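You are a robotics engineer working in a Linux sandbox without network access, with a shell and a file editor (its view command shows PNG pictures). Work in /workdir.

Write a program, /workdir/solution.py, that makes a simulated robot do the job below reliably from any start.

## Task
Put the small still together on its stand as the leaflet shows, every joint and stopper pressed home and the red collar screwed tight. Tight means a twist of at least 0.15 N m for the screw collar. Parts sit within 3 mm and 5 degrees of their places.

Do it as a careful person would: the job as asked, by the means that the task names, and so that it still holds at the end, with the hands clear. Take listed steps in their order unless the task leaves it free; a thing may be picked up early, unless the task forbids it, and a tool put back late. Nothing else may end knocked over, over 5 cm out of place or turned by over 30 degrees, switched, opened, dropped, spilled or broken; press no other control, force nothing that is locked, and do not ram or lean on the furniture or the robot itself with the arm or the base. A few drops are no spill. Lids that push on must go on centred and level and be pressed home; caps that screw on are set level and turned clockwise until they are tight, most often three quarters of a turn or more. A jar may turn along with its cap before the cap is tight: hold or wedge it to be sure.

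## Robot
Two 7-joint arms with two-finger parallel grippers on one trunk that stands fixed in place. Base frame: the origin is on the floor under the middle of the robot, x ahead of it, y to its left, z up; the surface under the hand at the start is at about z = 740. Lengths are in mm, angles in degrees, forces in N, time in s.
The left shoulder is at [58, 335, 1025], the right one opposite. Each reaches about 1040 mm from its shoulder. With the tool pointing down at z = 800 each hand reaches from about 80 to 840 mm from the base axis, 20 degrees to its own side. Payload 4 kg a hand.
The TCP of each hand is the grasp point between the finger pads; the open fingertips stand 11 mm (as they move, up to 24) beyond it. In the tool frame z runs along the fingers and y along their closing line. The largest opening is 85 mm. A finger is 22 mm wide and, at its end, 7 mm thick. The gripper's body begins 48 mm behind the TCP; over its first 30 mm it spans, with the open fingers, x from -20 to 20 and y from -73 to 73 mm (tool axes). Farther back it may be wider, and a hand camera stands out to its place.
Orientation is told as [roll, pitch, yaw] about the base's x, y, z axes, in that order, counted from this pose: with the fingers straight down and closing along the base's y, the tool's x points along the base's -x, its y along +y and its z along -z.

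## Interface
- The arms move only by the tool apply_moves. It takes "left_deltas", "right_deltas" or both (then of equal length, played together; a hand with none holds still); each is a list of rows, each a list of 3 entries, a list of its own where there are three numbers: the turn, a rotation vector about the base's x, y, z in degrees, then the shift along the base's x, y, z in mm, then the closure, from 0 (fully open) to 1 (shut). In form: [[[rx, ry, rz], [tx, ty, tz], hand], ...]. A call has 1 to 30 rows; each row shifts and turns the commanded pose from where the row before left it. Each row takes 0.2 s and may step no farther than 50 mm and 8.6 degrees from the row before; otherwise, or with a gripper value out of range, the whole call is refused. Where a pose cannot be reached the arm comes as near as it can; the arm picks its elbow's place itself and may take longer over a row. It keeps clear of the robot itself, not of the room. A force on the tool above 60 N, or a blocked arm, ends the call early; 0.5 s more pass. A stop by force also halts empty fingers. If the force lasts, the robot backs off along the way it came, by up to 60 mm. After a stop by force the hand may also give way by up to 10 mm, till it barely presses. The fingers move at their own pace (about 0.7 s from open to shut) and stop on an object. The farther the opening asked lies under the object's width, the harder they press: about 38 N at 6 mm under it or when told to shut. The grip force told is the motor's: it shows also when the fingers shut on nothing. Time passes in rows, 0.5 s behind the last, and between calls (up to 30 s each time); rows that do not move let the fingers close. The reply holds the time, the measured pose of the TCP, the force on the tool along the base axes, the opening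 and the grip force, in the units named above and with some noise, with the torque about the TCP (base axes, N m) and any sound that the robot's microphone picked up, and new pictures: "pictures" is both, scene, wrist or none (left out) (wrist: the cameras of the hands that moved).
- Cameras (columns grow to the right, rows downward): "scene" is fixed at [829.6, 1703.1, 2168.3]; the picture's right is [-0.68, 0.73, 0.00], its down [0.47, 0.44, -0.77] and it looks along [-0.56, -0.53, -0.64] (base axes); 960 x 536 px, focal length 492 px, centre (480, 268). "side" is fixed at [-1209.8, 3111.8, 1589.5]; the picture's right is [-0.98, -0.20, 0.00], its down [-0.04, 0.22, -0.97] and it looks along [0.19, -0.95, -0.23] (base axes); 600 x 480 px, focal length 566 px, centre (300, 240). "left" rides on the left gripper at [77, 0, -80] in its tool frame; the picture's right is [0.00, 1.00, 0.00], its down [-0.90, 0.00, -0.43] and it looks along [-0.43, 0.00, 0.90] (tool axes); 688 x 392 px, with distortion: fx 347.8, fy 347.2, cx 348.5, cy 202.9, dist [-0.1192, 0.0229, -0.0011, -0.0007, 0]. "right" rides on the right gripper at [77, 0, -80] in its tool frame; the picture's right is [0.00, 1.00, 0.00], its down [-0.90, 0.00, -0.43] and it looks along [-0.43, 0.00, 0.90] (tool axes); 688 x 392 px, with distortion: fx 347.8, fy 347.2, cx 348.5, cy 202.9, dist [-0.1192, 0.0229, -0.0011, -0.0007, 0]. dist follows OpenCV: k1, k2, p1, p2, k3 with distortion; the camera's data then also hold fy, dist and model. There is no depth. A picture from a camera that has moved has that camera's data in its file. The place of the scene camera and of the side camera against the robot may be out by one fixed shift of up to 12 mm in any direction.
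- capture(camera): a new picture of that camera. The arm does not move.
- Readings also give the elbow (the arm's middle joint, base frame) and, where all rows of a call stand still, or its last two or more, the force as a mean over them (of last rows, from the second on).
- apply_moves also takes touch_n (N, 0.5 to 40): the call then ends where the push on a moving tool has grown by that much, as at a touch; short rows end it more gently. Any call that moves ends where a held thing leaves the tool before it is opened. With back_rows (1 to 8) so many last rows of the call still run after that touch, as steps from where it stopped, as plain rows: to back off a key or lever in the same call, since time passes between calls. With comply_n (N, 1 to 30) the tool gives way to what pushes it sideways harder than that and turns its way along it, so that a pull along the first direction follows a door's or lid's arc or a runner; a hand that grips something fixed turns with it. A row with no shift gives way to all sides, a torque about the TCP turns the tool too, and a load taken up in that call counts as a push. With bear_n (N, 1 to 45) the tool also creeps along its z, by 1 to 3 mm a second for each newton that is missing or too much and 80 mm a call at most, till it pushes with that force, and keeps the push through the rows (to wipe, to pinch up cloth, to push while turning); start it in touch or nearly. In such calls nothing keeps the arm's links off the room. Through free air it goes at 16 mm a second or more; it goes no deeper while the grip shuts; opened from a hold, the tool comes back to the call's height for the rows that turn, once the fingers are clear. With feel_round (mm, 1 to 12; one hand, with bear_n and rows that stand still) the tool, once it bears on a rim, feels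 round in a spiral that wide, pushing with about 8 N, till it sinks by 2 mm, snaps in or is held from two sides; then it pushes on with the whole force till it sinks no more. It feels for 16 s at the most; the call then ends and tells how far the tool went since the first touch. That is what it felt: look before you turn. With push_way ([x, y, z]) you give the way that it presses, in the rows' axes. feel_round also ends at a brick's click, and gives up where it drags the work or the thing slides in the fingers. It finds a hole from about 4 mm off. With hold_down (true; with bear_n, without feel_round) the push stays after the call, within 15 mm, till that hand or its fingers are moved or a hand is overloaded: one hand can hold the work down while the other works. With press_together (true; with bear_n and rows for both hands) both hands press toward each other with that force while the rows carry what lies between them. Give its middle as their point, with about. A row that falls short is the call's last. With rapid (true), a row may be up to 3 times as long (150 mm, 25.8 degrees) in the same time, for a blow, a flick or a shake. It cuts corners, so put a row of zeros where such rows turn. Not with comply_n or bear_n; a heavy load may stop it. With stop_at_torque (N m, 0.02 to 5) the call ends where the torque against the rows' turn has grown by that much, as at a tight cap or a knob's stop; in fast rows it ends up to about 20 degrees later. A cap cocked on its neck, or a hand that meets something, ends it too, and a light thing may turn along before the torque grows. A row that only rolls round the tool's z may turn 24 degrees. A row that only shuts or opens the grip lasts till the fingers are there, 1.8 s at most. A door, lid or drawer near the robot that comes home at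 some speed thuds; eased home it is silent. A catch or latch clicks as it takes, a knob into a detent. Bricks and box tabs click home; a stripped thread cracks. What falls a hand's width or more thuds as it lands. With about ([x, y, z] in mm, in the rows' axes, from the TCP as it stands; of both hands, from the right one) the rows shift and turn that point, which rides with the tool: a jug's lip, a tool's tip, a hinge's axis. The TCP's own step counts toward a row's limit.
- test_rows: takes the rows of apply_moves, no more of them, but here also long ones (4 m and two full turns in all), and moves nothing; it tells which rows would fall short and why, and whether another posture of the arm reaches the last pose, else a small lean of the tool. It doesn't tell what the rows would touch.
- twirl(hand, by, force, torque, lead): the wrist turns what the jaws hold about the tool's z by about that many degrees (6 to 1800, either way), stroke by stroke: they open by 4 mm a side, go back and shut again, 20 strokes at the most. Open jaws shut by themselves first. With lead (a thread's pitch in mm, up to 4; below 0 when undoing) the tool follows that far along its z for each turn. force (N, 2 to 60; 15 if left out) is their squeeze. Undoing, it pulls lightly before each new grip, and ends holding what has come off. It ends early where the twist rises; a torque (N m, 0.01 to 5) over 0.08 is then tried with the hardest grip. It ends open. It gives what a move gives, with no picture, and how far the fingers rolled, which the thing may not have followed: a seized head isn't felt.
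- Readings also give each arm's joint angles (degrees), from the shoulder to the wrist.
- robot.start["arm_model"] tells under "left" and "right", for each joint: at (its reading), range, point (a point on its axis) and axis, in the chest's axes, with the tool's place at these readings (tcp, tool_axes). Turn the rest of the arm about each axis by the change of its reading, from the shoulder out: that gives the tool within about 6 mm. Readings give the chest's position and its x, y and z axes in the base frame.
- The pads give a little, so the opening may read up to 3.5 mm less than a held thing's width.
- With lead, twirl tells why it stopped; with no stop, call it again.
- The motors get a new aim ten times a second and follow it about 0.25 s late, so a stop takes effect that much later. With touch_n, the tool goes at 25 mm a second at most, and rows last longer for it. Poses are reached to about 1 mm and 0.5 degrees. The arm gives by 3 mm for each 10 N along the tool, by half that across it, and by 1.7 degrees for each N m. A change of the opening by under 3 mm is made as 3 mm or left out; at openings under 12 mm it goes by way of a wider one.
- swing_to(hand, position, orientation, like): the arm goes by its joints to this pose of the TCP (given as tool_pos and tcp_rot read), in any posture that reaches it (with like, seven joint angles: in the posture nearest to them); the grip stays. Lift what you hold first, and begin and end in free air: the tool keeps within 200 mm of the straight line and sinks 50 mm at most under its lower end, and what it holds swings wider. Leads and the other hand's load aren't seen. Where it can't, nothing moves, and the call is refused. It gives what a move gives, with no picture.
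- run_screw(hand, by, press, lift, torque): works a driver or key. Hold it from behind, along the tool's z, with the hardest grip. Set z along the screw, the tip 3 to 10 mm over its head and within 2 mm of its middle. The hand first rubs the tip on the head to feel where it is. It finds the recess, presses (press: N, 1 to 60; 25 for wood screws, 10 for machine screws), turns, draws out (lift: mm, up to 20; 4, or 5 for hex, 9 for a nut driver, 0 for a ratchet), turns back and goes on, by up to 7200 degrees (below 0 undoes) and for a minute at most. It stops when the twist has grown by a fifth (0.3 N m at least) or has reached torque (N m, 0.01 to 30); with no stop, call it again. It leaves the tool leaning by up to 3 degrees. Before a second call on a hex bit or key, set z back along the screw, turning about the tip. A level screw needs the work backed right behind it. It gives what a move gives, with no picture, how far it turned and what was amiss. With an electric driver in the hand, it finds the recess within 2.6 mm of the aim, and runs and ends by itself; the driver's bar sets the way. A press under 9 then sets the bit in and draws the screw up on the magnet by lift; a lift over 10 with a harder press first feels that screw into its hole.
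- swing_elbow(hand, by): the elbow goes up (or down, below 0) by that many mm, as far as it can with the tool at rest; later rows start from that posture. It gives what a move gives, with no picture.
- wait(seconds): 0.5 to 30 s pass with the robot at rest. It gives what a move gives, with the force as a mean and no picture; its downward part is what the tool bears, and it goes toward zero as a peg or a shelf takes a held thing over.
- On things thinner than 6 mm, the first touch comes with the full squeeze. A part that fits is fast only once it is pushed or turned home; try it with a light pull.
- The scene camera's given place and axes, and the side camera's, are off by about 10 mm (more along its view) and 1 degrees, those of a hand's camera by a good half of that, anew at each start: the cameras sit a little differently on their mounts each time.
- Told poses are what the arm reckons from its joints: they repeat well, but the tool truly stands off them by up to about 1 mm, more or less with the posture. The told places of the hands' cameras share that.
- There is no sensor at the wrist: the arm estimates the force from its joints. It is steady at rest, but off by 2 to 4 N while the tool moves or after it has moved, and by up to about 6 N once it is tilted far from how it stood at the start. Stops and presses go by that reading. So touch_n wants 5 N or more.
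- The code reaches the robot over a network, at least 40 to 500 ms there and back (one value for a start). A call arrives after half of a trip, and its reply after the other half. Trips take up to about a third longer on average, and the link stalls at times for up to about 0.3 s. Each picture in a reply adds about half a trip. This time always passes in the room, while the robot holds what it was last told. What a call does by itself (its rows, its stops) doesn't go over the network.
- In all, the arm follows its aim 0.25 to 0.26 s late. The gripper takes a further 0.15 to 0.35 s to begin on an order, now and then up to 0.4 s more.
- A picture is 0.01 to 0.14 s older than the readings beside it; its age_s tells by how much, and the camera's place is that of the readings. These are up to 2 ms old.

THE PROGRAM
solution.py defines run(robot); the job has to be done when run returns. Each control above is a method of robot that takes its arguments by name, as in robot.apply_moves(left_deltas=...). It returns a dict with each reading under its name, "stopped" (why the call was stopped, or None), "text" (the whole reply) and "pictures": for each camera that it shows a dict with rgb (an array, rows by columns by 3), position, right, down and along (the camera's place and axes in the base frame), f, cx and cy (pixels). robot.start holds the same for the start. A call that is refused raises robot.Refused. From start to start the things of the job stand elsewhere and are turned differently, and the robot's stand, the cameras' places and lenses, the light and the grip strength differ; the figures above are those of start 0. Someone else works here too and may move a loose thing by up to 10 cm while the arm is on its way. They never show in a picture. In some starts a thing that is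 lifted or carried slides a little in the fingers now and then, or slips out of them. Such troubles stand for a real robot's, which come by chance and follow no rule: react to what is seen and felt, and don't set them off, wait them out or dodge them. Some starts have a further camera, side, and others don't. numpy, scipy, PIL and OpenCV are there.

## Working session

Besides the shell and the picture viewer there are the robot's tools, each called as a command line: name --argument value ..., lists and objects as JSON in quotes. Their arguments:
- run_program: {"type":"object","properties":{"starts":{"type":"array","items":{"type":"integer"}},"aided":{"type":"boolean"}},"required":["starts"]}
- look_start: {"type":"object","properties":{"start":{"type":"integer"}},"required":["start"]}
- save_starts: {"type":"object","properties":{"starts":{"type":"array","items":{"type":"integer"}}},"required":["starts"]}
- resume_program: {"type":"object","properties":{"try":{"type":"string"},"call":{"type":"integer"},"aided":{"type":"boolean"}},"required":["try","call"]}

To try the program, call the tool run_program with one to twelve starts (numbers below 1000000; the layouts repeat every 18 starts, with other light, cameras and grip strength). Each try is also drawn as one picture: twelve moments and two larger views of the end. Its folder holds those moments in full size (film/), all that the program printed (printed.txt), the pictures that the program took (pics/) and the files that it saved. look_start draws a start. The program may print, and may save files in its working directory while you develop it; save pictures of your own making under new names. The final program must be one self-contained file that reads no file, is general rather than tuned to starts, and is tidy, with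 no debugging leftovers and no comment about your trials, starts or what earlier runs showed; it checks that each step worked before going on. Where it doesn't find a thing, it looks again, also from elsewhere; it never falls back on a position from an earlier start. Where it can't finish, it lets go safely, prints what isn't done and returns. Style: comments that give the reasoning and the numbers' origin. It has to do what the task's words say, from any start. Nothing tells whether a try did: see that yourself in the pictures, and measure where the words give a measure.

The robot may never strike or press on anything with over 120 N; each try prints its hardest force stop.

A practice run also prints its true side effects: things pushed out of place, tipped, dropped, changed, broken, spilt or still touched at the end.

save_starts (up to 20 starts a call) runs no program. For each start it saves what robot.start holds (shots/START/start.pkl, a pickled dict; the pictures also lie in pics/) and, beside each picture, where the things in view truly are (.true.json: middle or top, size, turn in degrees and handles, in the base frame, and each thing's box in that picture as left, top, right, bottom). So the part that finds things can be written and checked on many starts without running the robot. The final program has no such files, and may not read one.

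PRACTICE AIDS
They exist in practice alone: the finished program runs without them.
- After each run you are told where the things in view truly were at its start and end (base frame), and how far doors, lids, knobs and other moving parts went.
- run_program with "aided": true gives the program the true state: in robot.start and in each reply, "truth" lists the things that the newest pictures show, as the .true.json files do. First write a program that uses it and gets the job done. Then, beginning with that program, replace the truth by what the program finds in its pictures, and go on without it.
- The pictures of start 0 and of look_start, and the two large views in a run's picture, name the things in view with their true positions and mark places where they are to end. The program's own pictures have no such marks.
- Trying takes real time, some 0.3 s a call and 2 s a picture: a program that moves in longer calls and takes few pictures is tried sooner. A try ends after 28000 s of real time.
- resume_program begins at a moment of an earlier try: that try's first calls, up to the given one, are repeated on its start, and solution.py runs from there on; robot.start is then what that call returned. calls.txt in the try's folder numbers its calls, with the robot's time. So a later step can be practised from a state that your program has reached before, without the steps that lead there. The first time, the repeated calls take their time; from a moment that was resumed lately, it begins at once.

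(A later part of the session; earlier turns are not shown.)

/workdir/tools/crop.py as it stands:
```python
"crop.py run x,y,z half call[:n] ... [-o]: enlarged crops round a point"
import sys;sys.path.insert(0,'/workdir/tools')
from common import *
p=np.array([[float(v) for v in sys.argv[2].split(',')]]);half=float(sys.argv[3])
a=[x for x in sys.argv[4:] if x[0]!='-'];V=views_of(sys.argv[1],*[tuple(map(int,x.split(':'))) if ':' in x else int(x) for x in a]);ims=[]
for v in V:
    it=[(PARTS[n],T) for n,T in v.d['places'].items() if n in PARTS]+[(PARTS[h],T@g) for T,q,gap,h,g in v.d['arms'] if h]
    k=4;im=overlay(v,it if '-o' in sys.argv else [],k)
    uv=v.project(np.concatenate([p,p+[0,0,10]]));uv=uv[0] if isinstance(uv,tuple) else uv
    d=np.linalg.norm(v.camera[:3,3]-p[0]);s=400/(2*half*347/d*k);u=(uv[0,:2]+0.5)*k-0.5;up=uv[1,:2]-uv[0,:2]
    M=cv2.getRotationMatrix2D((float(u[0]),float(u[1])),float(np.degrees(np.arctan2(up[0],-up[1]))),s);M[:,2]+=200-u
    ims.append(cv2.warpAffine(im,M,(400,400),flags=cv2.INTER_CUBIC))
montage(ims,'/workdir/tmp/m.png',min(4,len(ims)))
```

run_program --starts '[72,73,74,75,77,78,80,82,84,85,86,88]' --aided true

```text
start 72: the program ran to its end; ended at 2409 s after 1151 calls; force stops 0; side effects: none; picture: runs/018_start72/film.png
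truly, at the start (base frame, mm): heating block middle [490.0, 261.0, 760.0], turned -61.0 degrees; boiling flask middle [394.0, 89.0, 781.0], turned -167.0 degrees; copper gauze roll middle [655.0, 357.0, 788.0], turned -90.0 degrees; lagging sleeve middle [445.0, 388.0, 772.0], turned -128.0 degrees; cork mat middle [464.0, -322.0, 744.0], turned 90.0 degrees; cooling block middle [649.0, 62.0, 759.0], turned -50.0 degrees; graduated receiver middle [448.0, -227.0, 774.0], turned -18.0 degrees; sealing bush middle [637.0, -264.0, 773.0], turned -95.0 degrees; stem thermometer middle [629.0, -363.0, 796.0], turned -95.0 degrees; fractionating column middle [607.0, 213.0, 755.0], turned -85.0 degrees; vent adaptor middle [498.0, -10.0, 770.0], turned 8.0 degrees; coil condenser middle [524.0, -450.0, 753.0], turned -36.0 degrees; drying tube middle [757.0, -388.0, 751.0], turned -37.0 degrees; vent plug middle [694.0, -84.0, 749.0], turned -67.0 degrees; still bridge middle [756.0, 270.0, 752.0], turned 11.0 degrees; screw collar middle [633.0, -314.0, 777.0], turned -95.0 degrees
truly, at the end (base frame, mm): heating block middle [545.0, 72.0, 782.0], turned -62.0 degrees; boiling flask middle [545.0, 72.0, 817.0], turned -167.0 degrees; lagging sleeve middle [546.0, 71.0, 897.0], turned -127.0 degrees; cork mat middle [545.0, -48.0, 766.0], turned 90.0 degrees; cooling block middle [545.0, -48.0, 789.0], turned -50.0 degrees; graduated receiver middle [545.0, -48.0, 818.0], turned -27.0 degrees; stem thermometer middle [546.0, 70.0, 1055.0], turned -120.0 degrees; fractionating column middle [545.0, 71.0, 913.0], turned 73.0 degrees; vent adaptor middle [545.0, -70.0, 861.0], turned -89.0 degrees; coil condenser middle [552.0, -49.0, 926.0], turned -88.0 degrees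; drying tube middle [546.0, -94.0, 907.0], turned -89.0 degrees; vent plug middle [546.0, -95.0, 943.0], turned -72.0 degrees; still bridge middle [545.0, 10.0, 1000.0], turned -90.0 degrees; screw collar middle [545.0, 70.0, 1041.0], turned -157.0 degrees; joint stopper middle [545.0, -50.0, 1017.0], turned 146.0 degrees
The still is built.
cpu 185 calls 1150 fitted 17

start 73: the program ran to its end; ended at 2981 s after 1287 calls; force stops 0; side effects: none; picture: runs/018_start73/film.png
truly, at the start (base frame, mm): heating block middle [613.0, 579.0, 760.0], turned -149.0 degrees; boiling flask middle [480.0, 345.0, 781.0], turned 82.0 degrees; copper gauze roll middle [681.0, 293.0, 788.0], turned -92.0 degrees; lagging sleeve middle [465.0, 196.0, 772.0], turned -40.0 degrees; cork mat middle [520.0, -166.0, 744.0], turned -37.0 degrees; cooling block middle [505.0, -28.0, 759.0], turned 15.0 degrees; graduated receiver middle [703.0, -63.0, 774.0], turned -144.0 degrees; sealing bush middle [629.0, -227.0, 773.0], turned -92.0 degrees; stem thermometer middle [626.0, -327.0, 796.0], turned -92.0 degrees; fractionating column middle [806.0, 400.0, 755.0], turned -77.0 degrees; vent adaptor middle [756.0, -171.0, 751.0], turned -137.0 degrees; coil condenser middle [657.0, -456.0, 753.0], turned -118.0 degrees; drying tube middle [526.0, -372.0, 751.0], turned 16.0 degrees; vent plug middle [533.0, -190.0, 757.0], turned -109.0 degrees; still bridge middle [465.0, 497.0, 752.0], turned 16.0 degrees; screw collar middle [627.0, -277.0, 777.0], turned -92.0 degrees
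truly, at the end (base frame, mm): heating block middle [595.0, 122.0, 782.0], turned -149.0 degrees; boiling flask middle [595.0, 122.0, 817.0], turned 82.0 degrees; copper gauze roll middle [596.0, 121.0, 910.0], turned -101.0 degrees; lagging sleeve middle [594.0, 120.0, 897.0], turned -40.0 degrees; cork mat middle [595.0, 2.0, 766.0], turned -36.0 degrees; cooling block middle [595.0, 2.0, 789.0], turned 16.0 degrees; graduated receiver middle [594.0, 2.0, 818.0], turned -131.0 degrees; stem thermometer middle [595.0, 119.0, 1055.0], turned -32.0 degrees; fractionating column middle [595.0, 121.0, 913.0], turned 89.0 degrees; vent adaptor middle [594.0, -20.0, 861.0], turned -92.0 degrees; coil condenser middle [601.0, 1.0, 926.0], turned -93.0 degrees; drying tube middle [593.0, -44.0, 907.0], turned -109.0 degrees; vent plug middle [593.0, -44.0, 944.0], turned -157.0 degrees; still bridge middle [595.0, 60.0, 1000.0], turned -90.0 degrees; screw collar middle [595.0, 119.0, 1041.0], turned -105.0 degrees; joint stopper middle [594.0, 0.0, 1017.0], turned 171.0 degrees
The still is built.
cpu 241 calls 1283 fitted 17

start 74: the program ran to its end; ended at 2180 s after 1051 calls; force stops 0; side effects: none; picture: runs/018_start74/film.png
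truly, at the start (base frame, mm): heating block middle [354.0, 195.0, 760.0], turned 7.0 degrees; boiling flask middle [722.0, 237.0, 781.0], turned -114.0 degrees; copper gauze roll middle [625.0, 314.0, 788.0], turned -85.0 degrees; lagging sleeve middle [492.0, 446.0, 772.0], turned 140.0 degrees; cork mat middle [415.0, -121.0, 744.0], turned 146.0 degrees; cooling block middle [439.0, -2.0, 759.0], turned 50.0 degrees; graduated receiver middle [834.0, -290.0, 774.0], turned 176.0 degrees; sealing bush middle [632.0, -274.0, 773.0], turned -93.0 degrees; stem thermometer middle [627.0, -374.0, 796.0], turned -93.0 degrees; fractionating column middle [542.0, 324.0, 755.0], turned 81.0 degrees; vent adaptor middle [652.0, -73.0, 751.0], turned 145.0 degrees; coil condenser middle [386.0, -281.0, 753.0], turned -104.0 degrees; drying tube middle [562.0, -389.0, 751.0], turned -71.0 degrees; vent plug middle [612.0, 30.0, 749.0], turned -17.0 degrees; still bridge middle [332.0, 314.0, 752.0], turned -169.0 degrees; screw collar middle [630.0, -324.0, 777.0], turned -93.0 degrees
truly, at the end (base frame, mm): heating block middle [545.0, 73.0, 782.0], turned 6.0 degrees; boiling flask middle [545.0, 73.0, 817.0], turned -117.0 degrees; lagging sleeve middle [545.0, 71.0, 897.0], turned 140.0 degrees; cork mat middle [544.0, -48.0, 766.0], turned 147.0 degrees; cooling block middle [545.0, -47.0, 789.0], turned 53.0 degrees; graduated receiver middle [544.0, -47.0, 818.0], turned -78.0 degrees; stem thermometer middle [546.0, 70.0, 1055.0], turned -124.0 degrees; fractionating column middle [545.0, 72.0, 913.0], turned -135.0 degrees; vent adaptor middle [544.0, -69.0, 861.0], turned -91.0 degrees; coil condenser middle [551.0, -48.0, 926.0], turned -90.0 degrees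; drying tube middle [544.0, -93.0, 907.0], turned -78.0 degrees; vent plug middle [544.0, -93.0, 943.0], turned -94.0 degrees; still bridge middle [545.0, 11.0, 1000.0], turned -91.0 degrees; screw collar middle [546.0, 70.0, 1041.0], turned -163.0 degrees; joint stopper middle [544.0, -49.0, 1017.0], turned -129.0 degrees
The still is built.
cpu 192 calls 1050 fitted 17

start 75: the program ran to its end; ended at 2402 s after 1067 calls; force stops 0; side effects: none; picture: runs/018_start75/film.png
truly, at the start (base frame, mm): heating block middle [458.0, 127.0, 760.0], turned 80.0 degrees; boiling flask middle [488.0, 244.0, 781.0], turned 95.0 degrees; copper gauze roll middle [655.0, 257.0, 788.0], turned -90.0 degrees; lagging sleeve middle [583.0, 105.0, 772.0], turned -85.0 degrees; cork mat middle [782.0, -580.0, 744.0], turned 11.0 degrees; cooling block middle [449.0, -508.0, 759.0], turned -69.0 degrees; graduated receiver middle [573.0, -423.0, 774.0], turned -127.0 degrees; sealing bush middle [650.0, -376.0, 773.0], turned -94.0 degrees; stem thermometer middle [643.0, -476.0, 796.0], turned -94.0 degrees; fractionating column middle [712.0, 420.0, 755.0], turned -23.0 degrees; vent adaptor middle [618.0, -578.0, 751.0], turned 65.0 degrees; coil condenser middle [384.0, -161.0, 753.0], turned 100.0 degrees; drying tube middle [614.0, -155.0, 751.0], turned -112.0 degrees; vent plug middle [581.0, -329.0, 749.0], turned -66.0 degrees; still bridge middle [802.0, 232.0, 752.0], turned -107.0 degrees; screw collar middle [646.0, -426.0, 777.0], turned -94.0 degrees
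truly, at the end (base frame, mm): heating block middle [545.0, -27.0, 782.0], turned 80.0 degrees; boiling flask middle [545.0, -28.0, 817.0], turned 95.0 degrees; lagging sleeve middle [546.0, -30.0, 897.0], turned -85.0 degrees; cork mat middle [545.0, -147.0, 766.0], turned 15.0 degrees; cooling block middle [545.0, -148.0, 789.0], turned -65.0 degrees; graduated receiver middle [544.0, -148.0, 818.0], turned -32.0 degrees; stem thermometer middle [545.0, -30.0, 1055.0], turned -90.0 degrees; fractionating column middle [545.0, -29.0, 913.0], turned 105.0 degrees; vent adaptor middle [545.0, -170.0, 861.0], turned -88.0 degrees; coil condenser middle [551.0, -149.0, 926.0], turned -87.0 degrees; drying tube middle [546.0, -194.0, 907.0], turned -106.0 degrees; vent plug middle [546.0, -194.0, 943.0], turned -116.0 degrees; still bridge middle [545.0, -90.0, 1000.0], turned -90.0 degrees; screw collar middle [545.0, -30.0, 1041.0], turned 155.0 degrees; joint stopper middle [545.0, -150.0, 1017.0], turned 139.0 degrees
The still is built.
cpu 166 calls 1066 fitted 17

start 77: the program ran to its end; ended at 2183 s after 1020 calls; force stops 0; side effects: none; picture: runs/018_start77/film.png
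truly, at the start (base frame, mm): heating block middle [499.0, 104.0, 760.0], turned 22.0 degrees; boiling flask middle [594.0, 300.0, 781.0], turned -49.0 degrees; copper gauze roll middle [678.0, 458.0, 788.0], turned -84.0 degrees; lagging sleeve middle [509.0, 448.0, 772.0], turned 71.0 degrees; cork mat middle [491.0, -172.0, 744.0], turned -115.0 degrees; cooling block middle [480.0, -41.0, 759.0], turned 12.0 degrees; graduated receiver middle [582.0, -369.0, 774.0], turned -56.0 degrees; sealing bush middle [698.0, -226.0, 773.0], turned -87.0 degrees; stem thermometer middle [704.0, -326.0, 796.0], turned -87.0 degrees; fractionating column middle [733.0, 160.0, 755.0], turned -107.0 degrees; vent adaptor middle [870.0, -281.0, 751.0], turned 94.0 degrees; coil condenser middle [620.0, -95.0, 754.0], turned 121.0 degrees; drying tube middle [704.0, -429.0, 751.0], turned 106.0 degrees; vent plug middle [642.0, -378.0, 749.0], turned -109.0 degrees; still bridge middle [655.0, 166.0, 777.0], turned -89.0 degrees; screw collar middle [701.0, -276.0, 777.0], turned -87.0 degrees
truly, at the end (base frame, mm): heating block middle [595.0, 123.0, 782.0], turned 22.0 degrees; boiling flask middle [595.0, 123.0, 817.0], turned -50.0 degrees; copper gauze roll middle [595.0, 120.0, 910.0], turned -94.0 degrees; lagging sleeve middle [595.0, 121.0, 897.0], turned 70.0 degrees; cork mat middle [595.0, 3.0, 766.0], turned -115.0 degrees; cooling block middle [595.0, 2.0, 789.0], turned 13.0 degrees; graduated receiver middle [594.0, 2.0, 818.0], turned 18.0 degrees; stem thermometer middle [595.0, 121.0, 1055.0], turned -86.0 degrees; fractionating column middle [595.0, 122.0, 913.0], turned 89.0 degrees; vent adaptor middle [594.0, -20.0, 861.0], turned -89.0 degrees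; coil condenser middle [601.0, 1.0, 926.0], turned -87.0 degrees; drying tube middle [595.0, -44.0, 907.0], turned -105.0 degrees; vent plug middle [595.0, -44.0, 943.0], turned -78.0 degrees; still bridge middle [594.0, 61.0, 1000.0], turned -91.0 degrees; screw collar middle [595.0, 120.0, 1041.0], turned -118.0 degrees; joint stopper middle [594.0, 1.0, 1017.0], turned -114.0 degrees
The still is built.
cpu 143 calls 1020 fitted 17

start 78: the program ran to its end; ended at 1698 s after 851 calls; force stops 0; side effects: none; picture: runs/018_start78/film.png
truly, at the start (base frame, mm): heating block middle [435.0, 56.0, 760.0], turned -132.0 degrees; boiling flask middle [513.0, 307.0, 781.0], turned 18.0 degrees; copper gauze roll middle [700.0, 372.0, 788.0], turned -80.0 degrees; lagging sleeve middle [805.0, 399.0, 772.0], turned 159.0 degrees; cork mat middle [520.0, -190.0, 744.0], turned 59.0 degrees; cooling block middle [433.0, -52.0, 759.0], turned -12.0 degrees; graduated receiver middle [478.0, -416.0, 774.0], turned 100.0 degrees; sealing bush middle [681.0, -198.0, 773.0], turned -84.0 degrees; stem thermometer middle [691.0, -298.0, 796.0], turned -84.0 degrees; fractionating column middle [649.0, 220.0, 755.0], turned -57.0 degrees; vent adaptor middle [633.0, -439.0, 751.0], turned -138.0 degrees; coil condenser middle [462.0, -274.0, 753.0], turned 143.0 degrees; drying tube middle [460.0, -176.0, 751.0], turned 39.0 degrees; vent plug middle [659.0, 3.0, 749.0], turned -165.0 degrees; still bridge middle [430.0, 189.0, 752.0], turned 148.0 degrees; screw collar middle [686.0, -248.0, 777.0], turned -84.0 degrees
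truly, at the end (base frame, mm): heating block middle [595.0, 123.0, 782.0], turned -132.0 degrees; boiling flask middle [595.0, 122.0, 817.0], turned 18.0 degrees; copper gauze roll middle [595.0, 123.0, 910.0], turned -102.0 degrees; lagging sleeve middle [596.0, 122.0, 897.0], turned 157.0 degrees; cork mat middle [595.0, 3.0, 766.0], turned 60.0 degrees; cooling block middle [595.0, 3.0, 789.0], turned -8.0 degrees; graduated receiver middle [595.0, 3.0, 818.0], turned 174.0 degrees; stem thermometer middle [691.0, -298.0, 796.0], turned -84.0 degrees; fractionating column middle [595.0, 122.0, 913.0], turned 104.0 degrees; vent adaptor middle [595.0, -19.0, 861.0], turned -91.0 degrees; coil condenser middle [602.0, 2.0, 926.0], turned -87.0 degrees; drying tube middle [594.0, -43.0, 907.0], turned -106.0 degrees; still bridge middle [594.0, 61.0, 1000.0], turned -90.0 degrees; screw collar middle [459.0, -261.0, 751.0], turned -100.0 degrees; joint stopper middle [752.0, 128.0, 751.0], turned 161.0 degrees
Stopped, since the bush isn't where it was. Not done: bush, stopper, collar, thermometer, setting the still true.
cpu 196 calls 850 fitted 13

start 80: the program ran to its end; ended at 2825 s after 1368 calls; force stops 0; side effects: none; picture: runs/018_start80/film.png
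truly, at the start (base frame, mm): heating block middle [460.0, -107.0, 760.0], turned -153.0 degrees; boiling flask middle [732.0, 297.0, 781.0], turned -15.0 degrees; copper gauze roll middle [630.0, 375.0, 788.0], turned -89.0 degrees; lagging sleeve middle [499.0, 426.0, 772.0], turned -96.0 degrees; cork mat middle [405.0, -275.0, 744.0], turned -23.0 degrees; cooling block middle [823.0, -439.0, 759.0], turned -80.0 degrees; graduated receiver middle [672.0, -451.0, 774.0], turned -113.0 degrees; sealing bush middle [602.0, -276.0, 773.0], turned -90.0 degrees; stem thermometer middle [602.0, -376.0, 796.0], turned -90.0 degrees; fractionating column middle [803.0, 355.0, 755.0], turned -92.0 degrees; vent adaptor middle [510.0, -447.0, 751.0], turned -107.0 degrees; coil condenser middle [555.0, -197.0, 794.0], turned 80.0 degrees; drying tube middle [625.0, -91.0, 751.0], turned -115.0 degrees; vent plug middle [402.0, -297.0, 757.0], turned 79.0 degrees; still bridge middle [455.0, 137.0, 752.0], turned -120.0 degrees; screw collar middle [602.0, -326.0, 777.0], turned -90.0 degrees
truly, at the end (base frame, mm): heating block middle [545.0, 73.0, 782.0], turned -156.0 degrees; boiling flask middle [545.0, 72.0, 817.0], turned -13.0 degrees; lagging sleeve middle [545.0, 71.0, 897.0], turned -94.0 degrees; cork mat middle [545.0, -47.0, 766.0], turned -21.0 degrees; cooling block middle [545.0, -47.0, 789.0], turned -81.0 degrees; graduated receiver middle [545.0, -47.0, 818.0], turned 14.0 degrees; stem thermometer middle [545.0, 70.0, 1055.0], turned -75.0 degrees; fractionating column middle [545.0, 71.0, 913.0], turned 75.0 degrees; vent adaptor middle [547.0, -69.0, 861.0], turned -87.0 degrees; coil condenser middle [553.0, -48.0, 926.0], turned -86.0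 degrees; drying tube middle [548.0, -93.0, 907.0], turned -105.0 degrees; vent plug middle [548.0, -94.0, 943.0], turned -112.0 degrees; still bridge middle [546.0, 10.0, 1000.0], turned -89.0 degrees; screw collar middle [545.0, 70.0, 1041.0], turned -157.0 degrees; joint stopper middle [546.0, -50.0, 1017.0], turned -91.0 degrees
The still is built.
cpu 194 calls 1362 fitted 17

start 82: the program ran to its end; ended at 2169 s after 1013 calls; force stops 0; side effects: none; picture: runs/018_start82/film.png
truly, at the start (base frame, mm): heating block middle [438.0, 26.0, 760.0], turned -103.0 degrees; boiling flask middle [663.0, -51.0, 781.0], turned -174.0 degrees; copper gauze roll middle [716.0, 336.0, 788.0], turned -93.0 degrees; lagging sleeve middle [439.0, 120.0, 772.0], turned 65.0 degrees; cork mat middle [803.0, -362.0, 744.0], turned 35.0 degrees; cooling block middle [395.0, -92.0, 759.0], turned -163.0 degrees; graduated receiver middle [460.0, -487.0, 774.0], turned 169.0 degrees; sealing bush middle [589.0, -279.0, 773.0], turned -82.0 degrees; stem thermometer middle [603.0, -378.0, 796.0], turned -82.0 degrees; fractionating column middle [670.0, 477.0, 755.0], turned -167.0 degrees; vent adaptor middle [742.0, -245.0, 760.0], turned 76.0 degrees; coil condenser middle [421.0, -209.0, 753.0], turned 97.0 degrees; drying tube middle [476.0, -437.0, 751.0], turned -5.0 degrees; vent plug middle [675.0, -477.0, 749.0], turned 74.0 degrees; still bridge middle [625.0, 165.0, 752.0], turned -41.0 degrees; screw collar middle [596.0, -329.0, 777.0], turned -82.0 degrees
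truly, at the end (base frame, mm): heating block middle [545.0, 73.0, 782.0], turned -103.0 degrees; boiling flask middle [545.0, 72.0, 817.0], turned -173.0 degrees; copper gauze roll middle [546.0, 69.0, 910.0], turned -95.0 degrees; lagging sleeve middle [544.0, 71.0, 897.0], turned 66.0 degrees; cork mat middle [545.0, -48.0, 766.0], turned 31.0 degrees; cooling block middle [545.0, -48.0, 789.0], turned -162.0 degrees; graduated receiver middle [546.0, -48.0, 818.0], turned 166.0 degrees; stem thermometer middle [546.0, 69.0, 1055.0], turned -114.0 degrees; fractionating column middle [545.0, 71.0, 913.0], turned 61.0 degrees; vent adaptor middle [545.0, -70.0, 861.0], turned -93.0 degrees; coil condenser middle [553.0, -50.0, 926.0], turned -94.0 degrees; drying tube middle [543.0, -94.0, 907.0], turned -108.0 degrees; vent plug middle [543.0, -94.0, 943.0], turned -102.0 degrees; still bridge middle [546.0, 10.0, 1000.0], turned -90.0 degrees; screw collar middle [545.0, 70.0, 1041.0], turned -164.0 degrees; joint stopper middle [546.0, -50.0, 1017.0], turned -115.0 degrees
The still is built.
cpu 193 calls 1013 fitted 17

start 84: the program ran to its end; ended at 2350 s after 1034 calls; force stops 0; side effects: none; picture: runs/018_start84/film.png
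truly, at the start (base frame, mm): heating block middle [736.0, 47.0, 760.0], turned -170.0 degrees; boiling flask middle [626.0, 184.0, 781.0], turned 4.0 degrees; copper gauze roll middle [718.0, 314.0, 788.0], turned -82.0 degrees; lagging sleeve middle [371.0, 109.0, 772.0], turned -156.0 degrees; cork mat middle [674.0, -79.0, 744.0], turned 75.0 degrees; cooling block middle [431.0, -238.0, 759.0], turned -56.0 degrees; graduated receiver middle [890.0, -291.0, 774.0], turned -44.0 degrees; sealing bush middle [681.0, -340.0, 773.0], turned -91.0 degrees; stem thermometer middle [679.0, -440.0, 796.0], turned -91.0 degrees; fractionating column middle [390.0, 297.0, 755.0], turned -81.0 degrees; vent adaptor middle [368.0, -396.0, 751.0], turned -118.0 degrees; coil condenser middle [563.0, -488.0, 753.0], turned -85.0 degrees; drying tube middle [571.0, -222.0, 751.0], turned 106.0 degrees; vent plug middle [560.0, -347.0, 749.0], turned -63.0 degrees; still bridge middle [514.0, 426.0, 752.0], turned 68.0 degrees; screw collar middle [680.0, -390.0, 777.0], turned -91.0 degrees
truly, at the end (base frame, mm): heating block middle [595.0, 23.0, 782.0], turned -170.0 degrees; boiling flask middle [595.0, 22.0, 817.0], turned 4.0 degrees; copper gauze roll middle [593.0, 21.0, 910.0], turned -83.0 degrees; lagging sleeve middle [595.0, 22.0, 897.0], turned -111.0 degrees; cork mat middle [595.0, -98.0, 766.0], turned 76.0 degrees; cooling block middle [595.0, -98.0, 789.0], turned -55.0 degrees; graduated receiver middle [595.0, -98.0, 818.0], turned 76.0 degrees; stem thermometer middle [595.0, 21.0, 1055.0], turned -31.0 degrees; fractionating column middle [595.0, 22.0, 913.0], turned 100.0 degrees; vent adaptor middle [595.0, -120.0, 861.0], turned -89.0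 degrees; coil condenser middle [602.0, -98.0, 926.0], turned -84.0 degrees; drying tube middle [596.0, -144.0, 907.0], turned -103.0 degrees; vent plug middle [596.0, -144.0, 944.0], turned -120.0 degrees; still bridge middle [595.0, -39.0, 1000.0], turned -90.0 degrees; screw collar middle [595.0, 20.0, 1041.0], turned -163.0 degrees; joint stopper middle [595.0, -100.0, 1017.0], turned -89.0 degrees
The still is built.
cpu 158 calls 1034 fitted 17

start 85: the program ran to its end; ended at 2158 s after 1022 calls; force stops 0; side effects: none; picture: runs/018_start85/film.png
truly, at the start (base frame, mm): heating block middle [746.0, 247.0, 760.0], turned -111.0 degrees; boiling flask middle [419.0, 6.0, 781.0], turned 52.0 degrees; copper gauze roll middle [655.0, 257.0, 788.0], turned -90.0 degrees; lagging sleeve middle [602.0, 408.0, 772.0], turned 143.0 degrees; cork mat middle [524.0, -432.0, 744.0], turned 90.0 degrees; cooling block middle [499.0, -549.0, 759.0], turned -51.0 degrees; graduated receiver middle [440.0, -289.0, 774.0], turned 107.0 degrees; sealing bush middle [625.0, -383.0, 773.0], turned -90.0 degrees; stem thermometer middle [625.0, -483.0, 796.0], turned -90.0 degrees; fractionating column middle [699.0, 14.0, 755.0], turned -136.0 degrees; vent adaptor middle [611.0, -573.0, 751.0], turned 6.0 degrees; coil condenser middle [609.0, -203.0, 794.0], turned -24.0 degrees; drying tube middle [756.0, -332.0, 751.0], turned 80.0 degrees; vent plug middle [642.0, -85.0, 749.0], turned 36.0 degrees; still bridge middle [483.0, 360.0, 752.0], turned 73.0 degrees; screw collar middle [625.0, -433.0, 777.0], turned -90.0 degrees
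truly, at the end (base frame, mm): heating block middle [545.0, -28.0, 782.0], turned -111.0 degrees; boiling flask middle [545.0, -28.0, 817.0], turned 52.0 degrees; copper gauze roll middle [544.0, -30.0, 910.0], turned -77.0 degrees; lagging sleeve middle [546.0, -30.0, 897.0], turned 146.0 degrees; cork mat middle [545.0, -148.0, 766.0], turned 91.0 degrees; cooling block middle [545.0, -148.0, 789.0], turned -47.0 degrees; graduated receiver middle [545.0, -149.0, 818.0], turned -163.0 degrees; stem thermometer middle [545.0, -30.0, 1055.0], turned -105.0 degrees; fractionating column middle [545.0, -29.0, 913.0], turned 60.0 degrees; vent adaptor middle [544.0, -171.0, 861.0], turned -92.0 degrees; coil condenser middle [552.0, -150.0, 926.0], turned -92.0 degrees; drying tube middle [544.0, -194.0, 907.0], turned -92.0 degrees; vent plug middle [544.0, -195.0, 943.0], turned -90.0 degrees; still bridge middle [545.0, -90.0, 1000.0], turned -90.0 degrees; screw collar middle [545.0, -30.0, 1041.0], turned 171.0 degrees; joint stopper middle [545.0, -150.0, 1017.0], turned 174.0 degrees
The still is built.
cpu 170 calls 1020 fitted 17

start 86: the program ran to its end; ended at 2703 s after 1072 calls; force stops 0; side effects: none; picture: runs/018_start86/film.png
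truly, at the start (base frame, mm): heating block middle [508.0, 126.0, 760.0], turned 119.0 degrees; boiling flask middle [413.0, 256.0, 781.0], turned -100.0 degrees; copper gauze roll middle [655.0, 257.0, 788.0], turned -90.0 degrees; lagging sleeve middle [845.0, 177.0, 772.0], turned -141.0 degrees; cork mat middle [763.0, -379.0, 744.0], turned -1.0 degrees; cooling block middle [374.0, -337.0, 759.0], turned 136.0 degrees; graduated receiver middle [503.0, -535.0, 774.0], turned 107.0 degrees; sealing bush middle [610.0, -342.0, 773.0], turned -85.0 degrees; stem thermometer middle [619.0, -441.0, 796.0], turned -85.0 degrees; fractionating column middle [708.0, 264.0, 755.0], turned 84.0 degrees; vent adaptor middle [663.0, -15.0, 751.0], turned 97.0 degrees; coil condenser middle [437.0, -177.0, 753.0], turned 48.0 degrees; drying tube middle [568.0, -311.0, 751.0], turned -74.0 degrees; vent plug middle [669.0, -113.0, 749.0], turned -132.0 degrees; still bridge middle [594.0, 383.0, 752.0], turned -121.0 degrees; screw collar middle [615.0, -391.0, 777.0], turned -85.0 degrees
truly, at the end (base frame, mm): heating block middle [545.0, -27.0, 782.0], turned 119.0 degrees; boiling flask middle [545.0, -27.0, 817.0], turned -100.0 degrees; copper gauze roll middle [545.0, -29.0, 910.0], turned -80.0 degrees; lagging sleeve middle [545.0, -27.0, 897.0], turned -157.0 degrees; cork mat middle [545.0, -148.0, 766.0], turned 0.0 degrees; cooling block middle [545.0, -147.0, 789.0], turned 142.0 degrees; graduated receiver middle [545.0, -147.0, 818.0], turned -133.0 degrees; stem thermometer middle [546.0, -30.0, 1055.0], turned -99.0 degrees; fractionating column middle [545.0, -28.0, 913.0], turned 105.0 degrees; vent adaptor middle [545.0, -169.0, 861.0],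 turned -90.0 degrees; coil condenser middle [552.0, -148.0, 926.0], turned -91.0 degrees; drying tube middle [545.0, -193.0, 907.0], turned -76.0 degrees; vent plug middle [545.0, -193.0, 943.0], turned -106.0 degrees; still bridge middle [545.0, -89.0, 1000.0], turned -90.0 degrees; screw collar middle [545.0, -30.0, 1041.0], turned -172.0 degrees; joint stopper middle [545.0, -149.0, 1017.0], turned 157.0 degrees
The still is built.
cpu 184 calls 1071 fitted 17

start 88: the program ran to its end; ended at 2515 s after 1134 calls; force stops 0; side effects: none; picture: runs/018_start88/film.png
truly, at the start (base frame, mm): heating block middle [383.0, 205.0, 760.0], turned -155.0 degrees; boiling flask middle [593.0, 389.0, 781.0], turned 95.0 degrees; copper gauze roll middle [735.0, 477.0, 788.0], turned -82.0 degrees; lagging sleeve middle [501.0, 237.0, 772.0], turned -28.0 degrees; cork mat middle [370.0, -82.0, 744.0], turned -179.0 degrees; cooling block middle [707.0, 44.0, 759.0], turned -111.0 degrees; graduated receiver middle [460.0, 62.0, 774.0], turned -171.0 degrees; sealing bush middle [670.0, -221.0, 773.0], turned -90.0 degrees; stem thermometer middle [671.0, -321.0, 796.0], turned -90.0 degrees; fractionating column middle [657.0, 263.0, 755.0], turned 114.0 degrees; vent adaptor middle [532.0, -282.0, 751.0], turned 127.0 degrees; coil condenser middle [803.0, -130.0, 765.0], turned 13.0 degrees; drying tube middle [809.0, -189.0, 751.0], turned -97.0 degrees; vent plug middle [663.0, -380.0, 749.0], turned 163.0 degrees; still bridge middle [717.0, 165.0, 752.0], turned 54.0 degrees; screw collar middle [671.0, -271.0, 777.0], turned -90.0 degrees
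truly, at the end (base frame, mm): heating block middle [595.0, 173.0, 782.0], turned -155.0 degrees; boiling flask middle [595.0, 172.0, 817.0], turned 94.0 degrees; copper gauze roll middle [595.0, 170.0, 910.0], turned -66.0 degrees; lagging sleeve middle [596.0, 170.0, 897.0], turned -29.0 degrees; cork mat middle [595.0, 53.0, 766.0], turned -179.0 degrees; cooling block middle [595.0, 52.0, 789.0], turned -101.0 degrees; graduated receiver middle [594.0, 52.0, 818.0], turned -82.0 degrees; stem thermometer middle [594.0, 170.0, 1055.0], turned -31.0 degrees; fractionating column middle [595.0, 172.0, 913.0], turned -121.0 degrees; vent adaptor middle [594.0, 30.0, 861.0], turned -91.0 degrees; coil condenser middle [601.0, 51.0, 926.0], turned -91.0 degrees; drying tube middle [594.0, 6.0, 907.0], turned -109.0 degrees; vent plug middle [594.0, 6.0, 943.0], turned -114.0 degrees; still bridge middle [594.0, 111.0, 1000.0], turned -91.0 degrees; screw collar middle [595.0, 170.0, 1041.0], turned -104.0 degrees; joint stopper middle [594.0, 50.0, 1017.0], turned 156.0 degrees
The still is built.
cpu 269 calls 1132 fitted 17
```

```bash
cd /workdir; cat tmp/t19.txt; for s in 72 73 74 75 77 78 80 82 84 85 86 88; do echo "== $s"; grep -E '!!|rise|true up|FINISH|^[0-9]+ truth|turned|holder (dry|plug)|Traceback|Error' runs/018_start$s/say.txt | cut -c1-170; done
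```

```text
017_start60 drying tube 0 [] 6s
017_start60 bridge 0 [] 17s
017_start60 bridge 0 [] 36s
017_start60 bush 2 [[183.0, -28.0, 6.0], [63.0, -126.0, 6.0]] 23s
017_start60 stopper 1 [[23.0, -15.0, 31.0]] 24s
017_start60 collar 0 [] 13s
017_start60 thermometer 0 [] 9s
017_start54 drying tube 0 [] 3s
017_start54 bridge 0 [] 24s
017_start54 bridge 0 [] 14s
017_start54 bush 0 [] 7s
017_start54 stopper 0 [] 13s
017_start54 collar 0 [] 21s
017_start54 thermometer 0 [] 10s
017_start69 drying tube 0 [] 18s
017_start69 bridge 0 [] 136s
017_start69 bridge 0 [] 133s
017_start69 bush 0 [] 31s
017_start69 stopper 1 [[-22.0, 11.0, 31.0]] 28s
017_start69 collar 0 [] 25s
017_start69 thermometer 1 [[31.0, 27.0, 27.0]] 11s
== 72
625 !! the fingers didn't get hold of the plug @1219
635 !! the plug slipped out of the fingers @1242
689 !! the plug slipped out of the fingers @1359
1002  true up -1.83 1.89
1002  holder drying tube right 2.45 30.55 [-10.1 5.8 50.8] 22 [-0.9 0.4 0 ]
1027  true up -1.81 -1.41
1052  true up -1.47 -2.40
1052  holder drying tube right 2.45 30.55 [-10.1 5.8 50.8] 22 [-0.9 0.5 0 ]
1074  true up -1.66 0.42
1074 FINISHED @2238
1074 truth plug[0 -106 943] t1 stop[-1 -62 1017] t1 coll[1 58 1041] t1 ther[0 58 1055] t1 @2238
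1074  holder drying tube right 2.45 30.55 [-10.1 5.8 50.8] 22 [-0.9 0.5 0 ]
1082 turned 5 @2256
1095  true up -1.58 -3.60
1095  holder drying tube right 2.45 30.55 [-10.1 5.8 50.8] 22 [-0.8 0.5 0 ]
1117  true up -1.59 1.22
1144  true up -1.63 0.37
== 73
359 !! the gauze isn't where it was @807
633 !! the bridge isn't where it was @1397
708 !! no hand can get over that part of the still @1552
848 !! the stopper isn't where it was @1843
897 !! the stopper isn't where it was @1953
1101  true up -3.00 2.31
1101  holder drying tube right 2.50 46.16 [-11.1 3 50.8] 22 [0.9 -0.5 0 ]
1125  true up -1.63 -2.19
1125  holder drying tube right 2.50 46.16 [-11.1 3 50.8] 22 [0.8 -0.5 0 ]
1148  true up -3.02 -0.08
1177  true up -2.54 0.75
1206  true up -2.33 0.20
1206 FINISHED @2788
1206 truth plug[0 -105 944] t2 stop[0 -61 1017] t1 coll[0 58 1041] t1 ther[0 58 1055] t1 @2788
1206  holder drying tube right 2.50 46.16 [-11.1 3 50.8] 22 [0.9 -0.5 0 ]
1217 turned -5 @2820
1229  true up -2.02 2.84
1229  holder drying tube right 2.50 46.16 [-11.1 3 50.8] 22 [0.9 -0.4 0 ]
1248  true up -2.41 -0.87
1277  true up -2.70 -1.20
== 74
831 !! the collar isn't where it was @1603
960  true up -3.13 0.03
981  true up -1.71 0.47
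981 FINISHED @2021
981 truth plug[0 -106 943] t0 stop[0 -61 1017] t1 coll[0 58 1041] t1 ther[0 58 1055] t1 @2021
981  holder drying tube right 2.35 32.66 [-8.2 8.2 50.8] 22 [0.9 -0.5 0 ]
993 turned -5 @2052
1005  true up -1.75 2.20
1005  holder drying tube right 2.41 32.66 [-8.2 8.2 55.1] 22 [0.9 -0.5 0 ]
1026  true up -1.88 -2.06
1026  holder drying tube right 2.41 32.66 [-8.2 8.2 55.1] 22 [0.8 -0.5 0 ]
1047  true up -1.69 0.04
== 75
889 !! the thermometer slipped out of the fingers @1999
984  true up -1.93 -0.01
1008  true up -1.68 -0.30
1008 FINISHED @2270
1008 truth plug[1 -106 943] t2 stop[1 -61 1017] t1 coll[0 58 1041] t1 ther[0 58 1055] t1 @2270
1008  holder drying tube right 2.25 30.62 [-10.1 5.8 50.8] 22 [-0.7 0.7 0 ]
1017 turned -5 @2293
1027  true up -1.71 3.00
1027  holder drying tube right 2.19 30.62 [-10.1 5.8 50.8] 22 [-0.8 0.6 0 ]
1044  true up -1.48 -1.99
1044  holder drying tube right 2.29 30.72 [-11.2 3 50.8] 22 [-0.9 0.5 0 ]
1062  true up -1.92 1.62
== 77
874  true up -3.18 -1.77
874  holder drying tube right 2.28 31.28 [-11.2 3 50.8] 22 [-0.8 0.5 0 ]
899  true up -3.15 0.67
928  true up -2.14 0.50
949  true up -2.21 -0.71
949 FINISHED @2016
949 truth plug[-1 -106 943] t1 stop[0 -61 1017] t1 coll[0 58 1041] t1 ther[1 58 1055] t1 @2016
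949  holder drying tube right 2.22 31.28 [-11.2 3 50.8] 22 [-0.9 0.5 0 ]
963 turned -5 @2052
976  true up -2.19 3.01
976  holder drying tube right 2.21 31.15 [-10.1 5.8 55.1] 22 [-0.8 0.7 0 ]
996  true up -2.25 -1.93
996  holder drying tube right 2.27 31.28 [-11.2 3 50.8] 22 [-0.8 0.5 0 ]
1016  true up -2.51 1.14
== 78
689 !! the bush didn't stay in its place @1313
715 !! the fingers didn't get hold of the bush @1379
741 !! the fingers didn't get hold of the bush @1435
783 !! no way was found to take the bush @1555
848 !! the bush isn't where it was @1691
== 80
990 !! the bush didn't stay in its place @1927
1278  true up -1.70 0.47
1297  true up -1.08 0.37
1297 FINISHED @2666
1297 truth plug[0 -106 943] t1 stop[-1 -61 1017] t1 coll[0 58 1041] t1 ther[0 58 1055] t1 @2666
1297  holder drying tube right 2.52 30.90 [-8.2 -8.2 50.8] 22 [-0.9 -0.5 0 ]
1306 turned 5 @2689
1319  true up -1.21 -2.49
1319  holder drying tube right 2.40 30.60 [-5.8 -10.1 50.8] 22 [-0.8 -0.7 0 ]
1339  true up -1.83 3.06
1339  holder drying tube right 2.54 30.90 [-8.2 -8.2 50.8] 22 [0.8 0.5 0 ]
1359  true up -1.55 1.12
== 82
826  true up -3.52 2.08
826  holder drying tube right 2.63 44.69 [-13.8 -3.7 49.3] 22 [1 0.1 0 ]
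850  true up -2.83 -1.98
850  holder drying tube right 2.65 44.77 [-9.9 -5.7 50.8] 22 [1 0.2 0 ]
874  true up -3.47 1.86
901  true up -3.02 1.92
924  true up -3.23 1.65
932 FINISH the still wasn't seen to stand true @1977
932 truth plug[2 -106 943] t0 stop[0 -62 1017] t1 coll[1 58 1041] t1 ther[1 57 1055] t1 @1977
932  holder drying tube right 2.60 44.69 [-13.8 -3.7 49.3] 22 [1 0 -0]
944 turned 5 @2013
960  true up -3.32 -3.33
960  holder drying tube right 2.65 44.77 [-9.9 -5.7 50.8] 22 [1 0.2 0 ]
986  true up -3.09 2.60
986  holder drying tube right 2.63 44.69 [-13.8 -3.7 49.3] 22 [1 0.1 0 ]
1009  true up -3.37 -2.39
== 84
947  true up -2.60 -0.05
969  true up -1.55 -0.36
969 FINISHED @2182
969 truth plug[0 -106 944] t0 stop[0 -61 1017] t1 coll[0 58 1041] t1 ther[0 59 1055] t1 @2182
969  holder drying tube right 2.44 44.79 [-12.5 3.3 47.9] 22 [0.9 -0.5 0 ]
979 turned -5 @2212
989  true up -1.49 4.23
989  holder drying tube right 2.44 44.79 [-12.5 3.3 47.9] 22 [0.9 -0.4 0 ]
1010  true up -1.58 -1.78
1010  holder drying tube right 2.45 44.79 [-12.5 3.3 47.9] 22 [0.9 -0.5 0 ]
1028  true up -1.75 0.87
== 85
913  true up -2.47 0.72
934  true up -1.81 0.74
955  true up -1.52 0.27
955 FINISHED @2007
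955 truth plug[0 -106 943] t0 stop[0 -62 1017] t1 coll[0 58 1041] t1 ther[0 58 1055] t1 @2007
955  holder drying tube right 2.61 45.38 [-14.3 0 49.3] 22 [-1 0 -0]
965 turned -5 @2032
975  true up -1.58 3.55
975  holder drying tube right 2.65 30.38 [-11.6 0 50.8] 22 [-1 -0.1 0 ]
995  true up -1.93 -1.27
1015  true up -1.78 -1.00
== 86
933  true up -2.61 -2.74
933  holder drying tube right 2.68 44.87 [-12.4 7.2 49.3] 22 [0.9 -0.3 0 ]
954  true up -3.17 -0.13
979  true up -2.57 -0.71
1002  true up -2.39 -0.52
1002 FINISHED @2507
1002 truth plug[0 -106 943] t1 stop[0 -62 1017] t1 coll[0 58 1041] t1 ther[1 58 1055] t1 @2507
1002  holder drying tube right 2.68 44.87 [-12.4 7.2 49.3] 22 [1 -0.3 0 ]
1014 turned 5 @2545
1024  true up -2.22 -4.44
1024  holder drying tube right 2.68 44.87 [-12.4 7.2 49.3] 22 [0.9 -0.4 0 ]
1042  true up -2.71 1.05
1065  true up -2.01 -0.39
== 88
483 !! the condenser isn't where it was @976
549 !! the drying tube isn't where it was @1116
727 !! the bush isn't where it was @1487
958  true up -2.61 2.23
958  holder drying tube right 2.34 31.12 [-5.8 10.1 50.8] 22 [-0.8 0.7 0 ]
979  true up -2.87 -1.36
1010  true up -1.80 -2.16
1010  holder drying tube left 2.35 31.12 [-5.8 10.1 50.8] 22 [-0.7 0.7 0 ]
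1042  true up -1.74 0.41
1042 FINISHED @2279
1042 truth plug[1 -106 943] t0 stop[0 -62 1017] t1 coll[0 58 1041] t1 ther[-1 58 1055] t1 @2279
1042  holder drying tube left 2.35 31.12 [-5.8 10.1 50.8] 22 [-0.7 0.7 0 ]
1055 turned -5 @2312
1072  true up -1.69 4.05
1072  holder drying tube right 2.39 31.12 [-5.8 10.1 50.8] 22 [-0.8 0.6 0 ]
1098  true up -1.86 -1.59
1098  holder drying tube left 2.35 31.12 [-5.8 10.1 50.8] 22 [-0.7 0.7 0 ]
1125  true up -1.74 -0.24
```

```bash
cd /workdir && awk '/ bush (left|right) /{p=1} p' runs/018_start78/say.txt | cut -c1-220
```

```text
637 bush right True 6.23 [594.7 123.1 1034.5] 45.00 tilts 15.00 15.00 @1202
642  seen 0.74 [[-0.5 -0.5 0 ]] err[-0.5 0.2 0 ] t0
644  seen 0.76 [[0.1 0.1 0.3]] err[-0.4 0.3 0.3] t0
646  grip 10.80 12.60 [0.1 0.8 0.7]
661  mouth 0.52 [0.4 -0.4 0.3]
661  held 0.34 [-0.1 0.1 0 0 -0.5 -1.3] 0.40 [4.7 -4.7 0 2.1 3.6 0.2]
661  -> 0.37 err[-0.6 -0.3 -2.1] t2
668  low 0.02 [0.8 0.4 4.9]
671  after 0.48 [1 -0.7 0.4] 0.22 err[1.8 2.4 -1.2] t25
689  after 0.33 [-0.1 -2.1 0.2] 1.20 err[0.5 1 -1.3] t25 0.62 21.59 err[-0.1 0.3 0 ] t25
689 !! the bush didn't stay in its place @1313
689 bush left True 5.16 [594.7 123.1 1034.5] 45.00 tilts 36.59 15.00 @1313
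699  seen 0.51 [[-0.4 -0.4 0.3]] err[-0.5 -0.1 0.3] t25
701  seen 0.47 [[-1 -0.8 0.4]] err[-1.5 -1 0.7] t25
703  grip 9.60 12.60 [-0.3 0.8 4.4]
715 inspect ['bush'] bush [587 -73 770] t79 err[-7.4 -193.1 -272.6] t24 missing [] @1379
715 !! the fingers didn't get hold of the bush @1379
715 bush right True 7.74 [594.7 123.1 1034.5] 30.00 tilts 31.59 90.00 @1379
720  seen 0.18 [[0.9 0.1 0 ]] err[-6.5 -193 -272.6] t24
722  seen 0.17 [[0.9 0.2 -0.2]] err[-6.4 -192.9 -272.8] t24
724  grip 9.20 12.60 [0.4 1.6 1 ]
741 inspect ['bush'] bush [652 -252 746] t90 err[57.8 -372.5 -296.8] t24 missing [] @1435
741 !! the fingers didn't get hold of the bush @1435
741 aside collar right 1.73 [460 -260 740] @1435
746  seen 0.66 [[-0.5 -0.6 -0.1]] err[-0.5 0.2 -0.6] t0
748  seen 0.61 [[0 0 -0.4]] err[-0.5 0.2 -0.9] t0
750  grip 25.60 26 [-0.3 0.7 0.9]
762  held 0.67 [0.1 0 0 0.4 0.2 -0.4] 0.69 [2.7 0.2 0 0.2 0.7 -0.4]
762  -> 0.77 err[0 1.1 -0.3] t0
766  low 0.10 [-0.4 1.7 1.1]
783 inspect ['bush'] bush gone missing ['bush'] @1555
783 !! no way was found to take the bush @1555
831 inspect ['bush'] bush [746 388 759] t75 err[151.6 268 -284.3] t24 missing [] @1656
831 take_stock [] bush [746 388 759] t75 err[151.6 268 -284.3] t24 missing [] @1656
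831 bush left False 12.95 [467 420 746.2] 180.00 tilts 21.02 15.94 @1656
837  seen 0.06 [[1.2 1 0 ]] err[152.8 268.9 -284.3] t24
848 inspect ['bush'] bush gone missing ['bush'] @1691
848 !! the bush isn't where it was @1691
```

```bash
cd /workdir && awk '/ bush (left|right) /{p=1} / stopper (left|right) /{if(p)exit} p' runs/018_start80/say.txt | cut -c1-200; awk '/^#662 /,/^#672 /' runs/018_start78/text.txt | grep -E "^#|right_(tool|tcp|wrist|finger|grip)|stopped|heard" | paste -sd' ' | sed 's/#/\n#/g' | cut -c1-330; timeout 100 python tools/crop.py 018_start78 595,122,1040 32 661:3 671 689:3 701:2
```

```text
890 bush right True 4.73 [545.8 72 1034.5] 0.00 tilts 15.00 15.00 @1748
895  seen 0.74 [[-0.2 -0.2 0.2]] err[0 -0.6 0.2] t0
897  seen 0.74 [[0.1 -0.1 -0.1]] err[0.1 -0.8 -0.1] t0
899  grip 10.90 12.60 [-1.4 0.1 -0.7]
914  mouth 0.58 [2.6 -0.1 1.4]
914  held 0.31 [0 0 0 1.2 -0.1 1 ] 0.40 [4.2 -7.9 0 3 2.2 1.8]
914  -> 0.26 err[1.6 -0.6 0.7] t0
921  low 3.98 [1 2 -0.5]
926  low 3.78 [1.6 1.5 -4.8]
930  low 3.78 [-0.4 1.7 -1.5]
935  low 3.78 [-0.5 0.9 3.1]
940  low 3.78 [0.5 0.7 -1.8]
949  mouth 0.61 [2 -0.3 0.1]
949  held 0.25 [0 0.1 0 1 -0.1 1.5] 0.43 [-4 7.2 -0.1 0.6 0 2.6]
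949  -> 0.42 err[1.4 0.9 1.8] t2
956  low 5.17 [-1.5 0.5 -2.7]
961  low 5.17 [2.1 3 -1.8]
966  low 5.17 [1.1 0.7 -0.7]
971  low 2.37 [-1.2 2.1 -1.9]
974  after 0.51 [1.6 -1.2 5.3] 0.47 err[3.4 1.8 3.8] t43
980  refused swing_to it found no way there; nothing moved
990  after 0.25 [0 -0.8 0.1] 0.63 err[1.7 2.3 -1.4] t43 0.48 39.51 err[-0.5 1.7 1.4] t43
990 !! the bush didn't stay in its place @1927
990 bush left True 4.83 [545.8 72 1034.5] 45.00 tilts 24.51 15.00 @1927
998  seen 0.55 [[0.3 -2.1 -0.4]] err[-0.3 -0.4 1 ] t43
1000  seen 0.54 [[0.3 0.3 -0.4]] err[0 -0.1 0.6] t43
1002  grip 10.40 12.60 [1 -1.6 -2.6]
1014  mouth 0.38 [-0.8 -0.9 -0.3]
1014  held 0.22 [-0.1 0 0 -0.6 1.5 -0.9] 0.33 [-8.5 1.5 -0.1 -0.5 0.4 -1.1]
1014  -> 0.33 err[1 0.5 0.3] t5
1021  low 1.67 [-0.3 -1.9 -0.1]
1024  after 0.49 [0.7 -1.3 -0.5] 1.35 err[1.4 -0.1 0 ] t0
1036  after 0.49 [-1.2 -0.7 -0.7] 0.48 err[-0.4 0.4 -0.2] t0 0.44 7.59 err[0.1 0.5 0.4] t0
1036  over left 2.96 8.00 1.79
1042  low -1.56 [2.3 -1.4 0.8]
1050  press -0.6:4 -1.4:7 -2.0:10 -2.4:14 -2.5:14 -2.6:15 -1.1:4 -0.4:1 [1.3 -1.2]
1050  pressed on -1.96

#662 apply_moves {} right_tool_pos: [591.8, 117.4, 1083.7] right_tcp_rot: [-0.2, 15.4, -134.8] right_wrist_force: [0.9, 0.8, 0.6] right_finger_gap: 10.8 right_grip_force: 6.7 
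#663 apply_moves {} right_tool_pos: [592.2, 118.6, 1083.7] right_tcp_rot: [0.3, 15.4, -134.7] right_wrist_force: [1.0, 1.5, 0.0] right_finger_gap: 10.8 right_grip_force: 6.6 
#664 apply_moves {} right_tool_pos: [592.2, 117.5, 1084.6] right_tcp_rot: [-0.2, 15.4, -134.8] right_wrist_force: [0.9, 0.8, 0.6] right_finger_gap: 10.8 right_grip_force: 6.8 
#665 apply_moves {} right_tool_pos: [591.4, 117.8, 1074.1] right_tcp_rot: [-0.2, 15.4, -134.8] right_wrist_force: [0.8, 0.7, 1.7] right_finger_gap: 10.8 right_grip_force: 6.7 
#666 apply_moves {} right_tool_pos: [593.1, 117.8, 1074.3] right_tcp_rot: [-0.2, 15.4, -134.8] right_wrist_force: [1.4, 0.4, 0.6] right_finger_gap: 10.8 right_grip_force: 6.4 
#667 apply_moves {} right_tool_pos: [590.7, 117.9, 1074.1] right_tcp_rot: [-0.2, 15.4, -134.8] right_wrist_force: [1.1, 0.9, 0.1] right_finger_gap: 10.8 right_grip_force: 6.5 
#668 apply_moves {'touch_n': 6.0} right_tool_pos: [592.8, 117.7, 1065.2] right_tcp_rot: [0.3, 15.8, -134.6] right_wrist_force: [0.8, 0.4, 4.9] right_finger_gap: 10.8 right_grip_force: 6.3 
#669 apply_moves {} right_tool_pos: [592.7, 117.6, 1065.1] right_tcp_rot: [0.3, 15.8, -134.6] right_wrist_force: [1.2, 0.6, 0.3] right_finger_gap: 24.4 right_grip_force: 0.1 
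#670 apply_moves {} right_tool_pos: [584.9, 110.0, 1100.6] right_tcp_rot: [0.4, 15.2, -134.6] right_wrist_force: [0.8, 1.4, 0.3] right_finger_gap: 24.4 right_grip_force: 0.1 
#671 capture {'camera': 'right'} 
#672 swing_to {'hand': 'left'}
```

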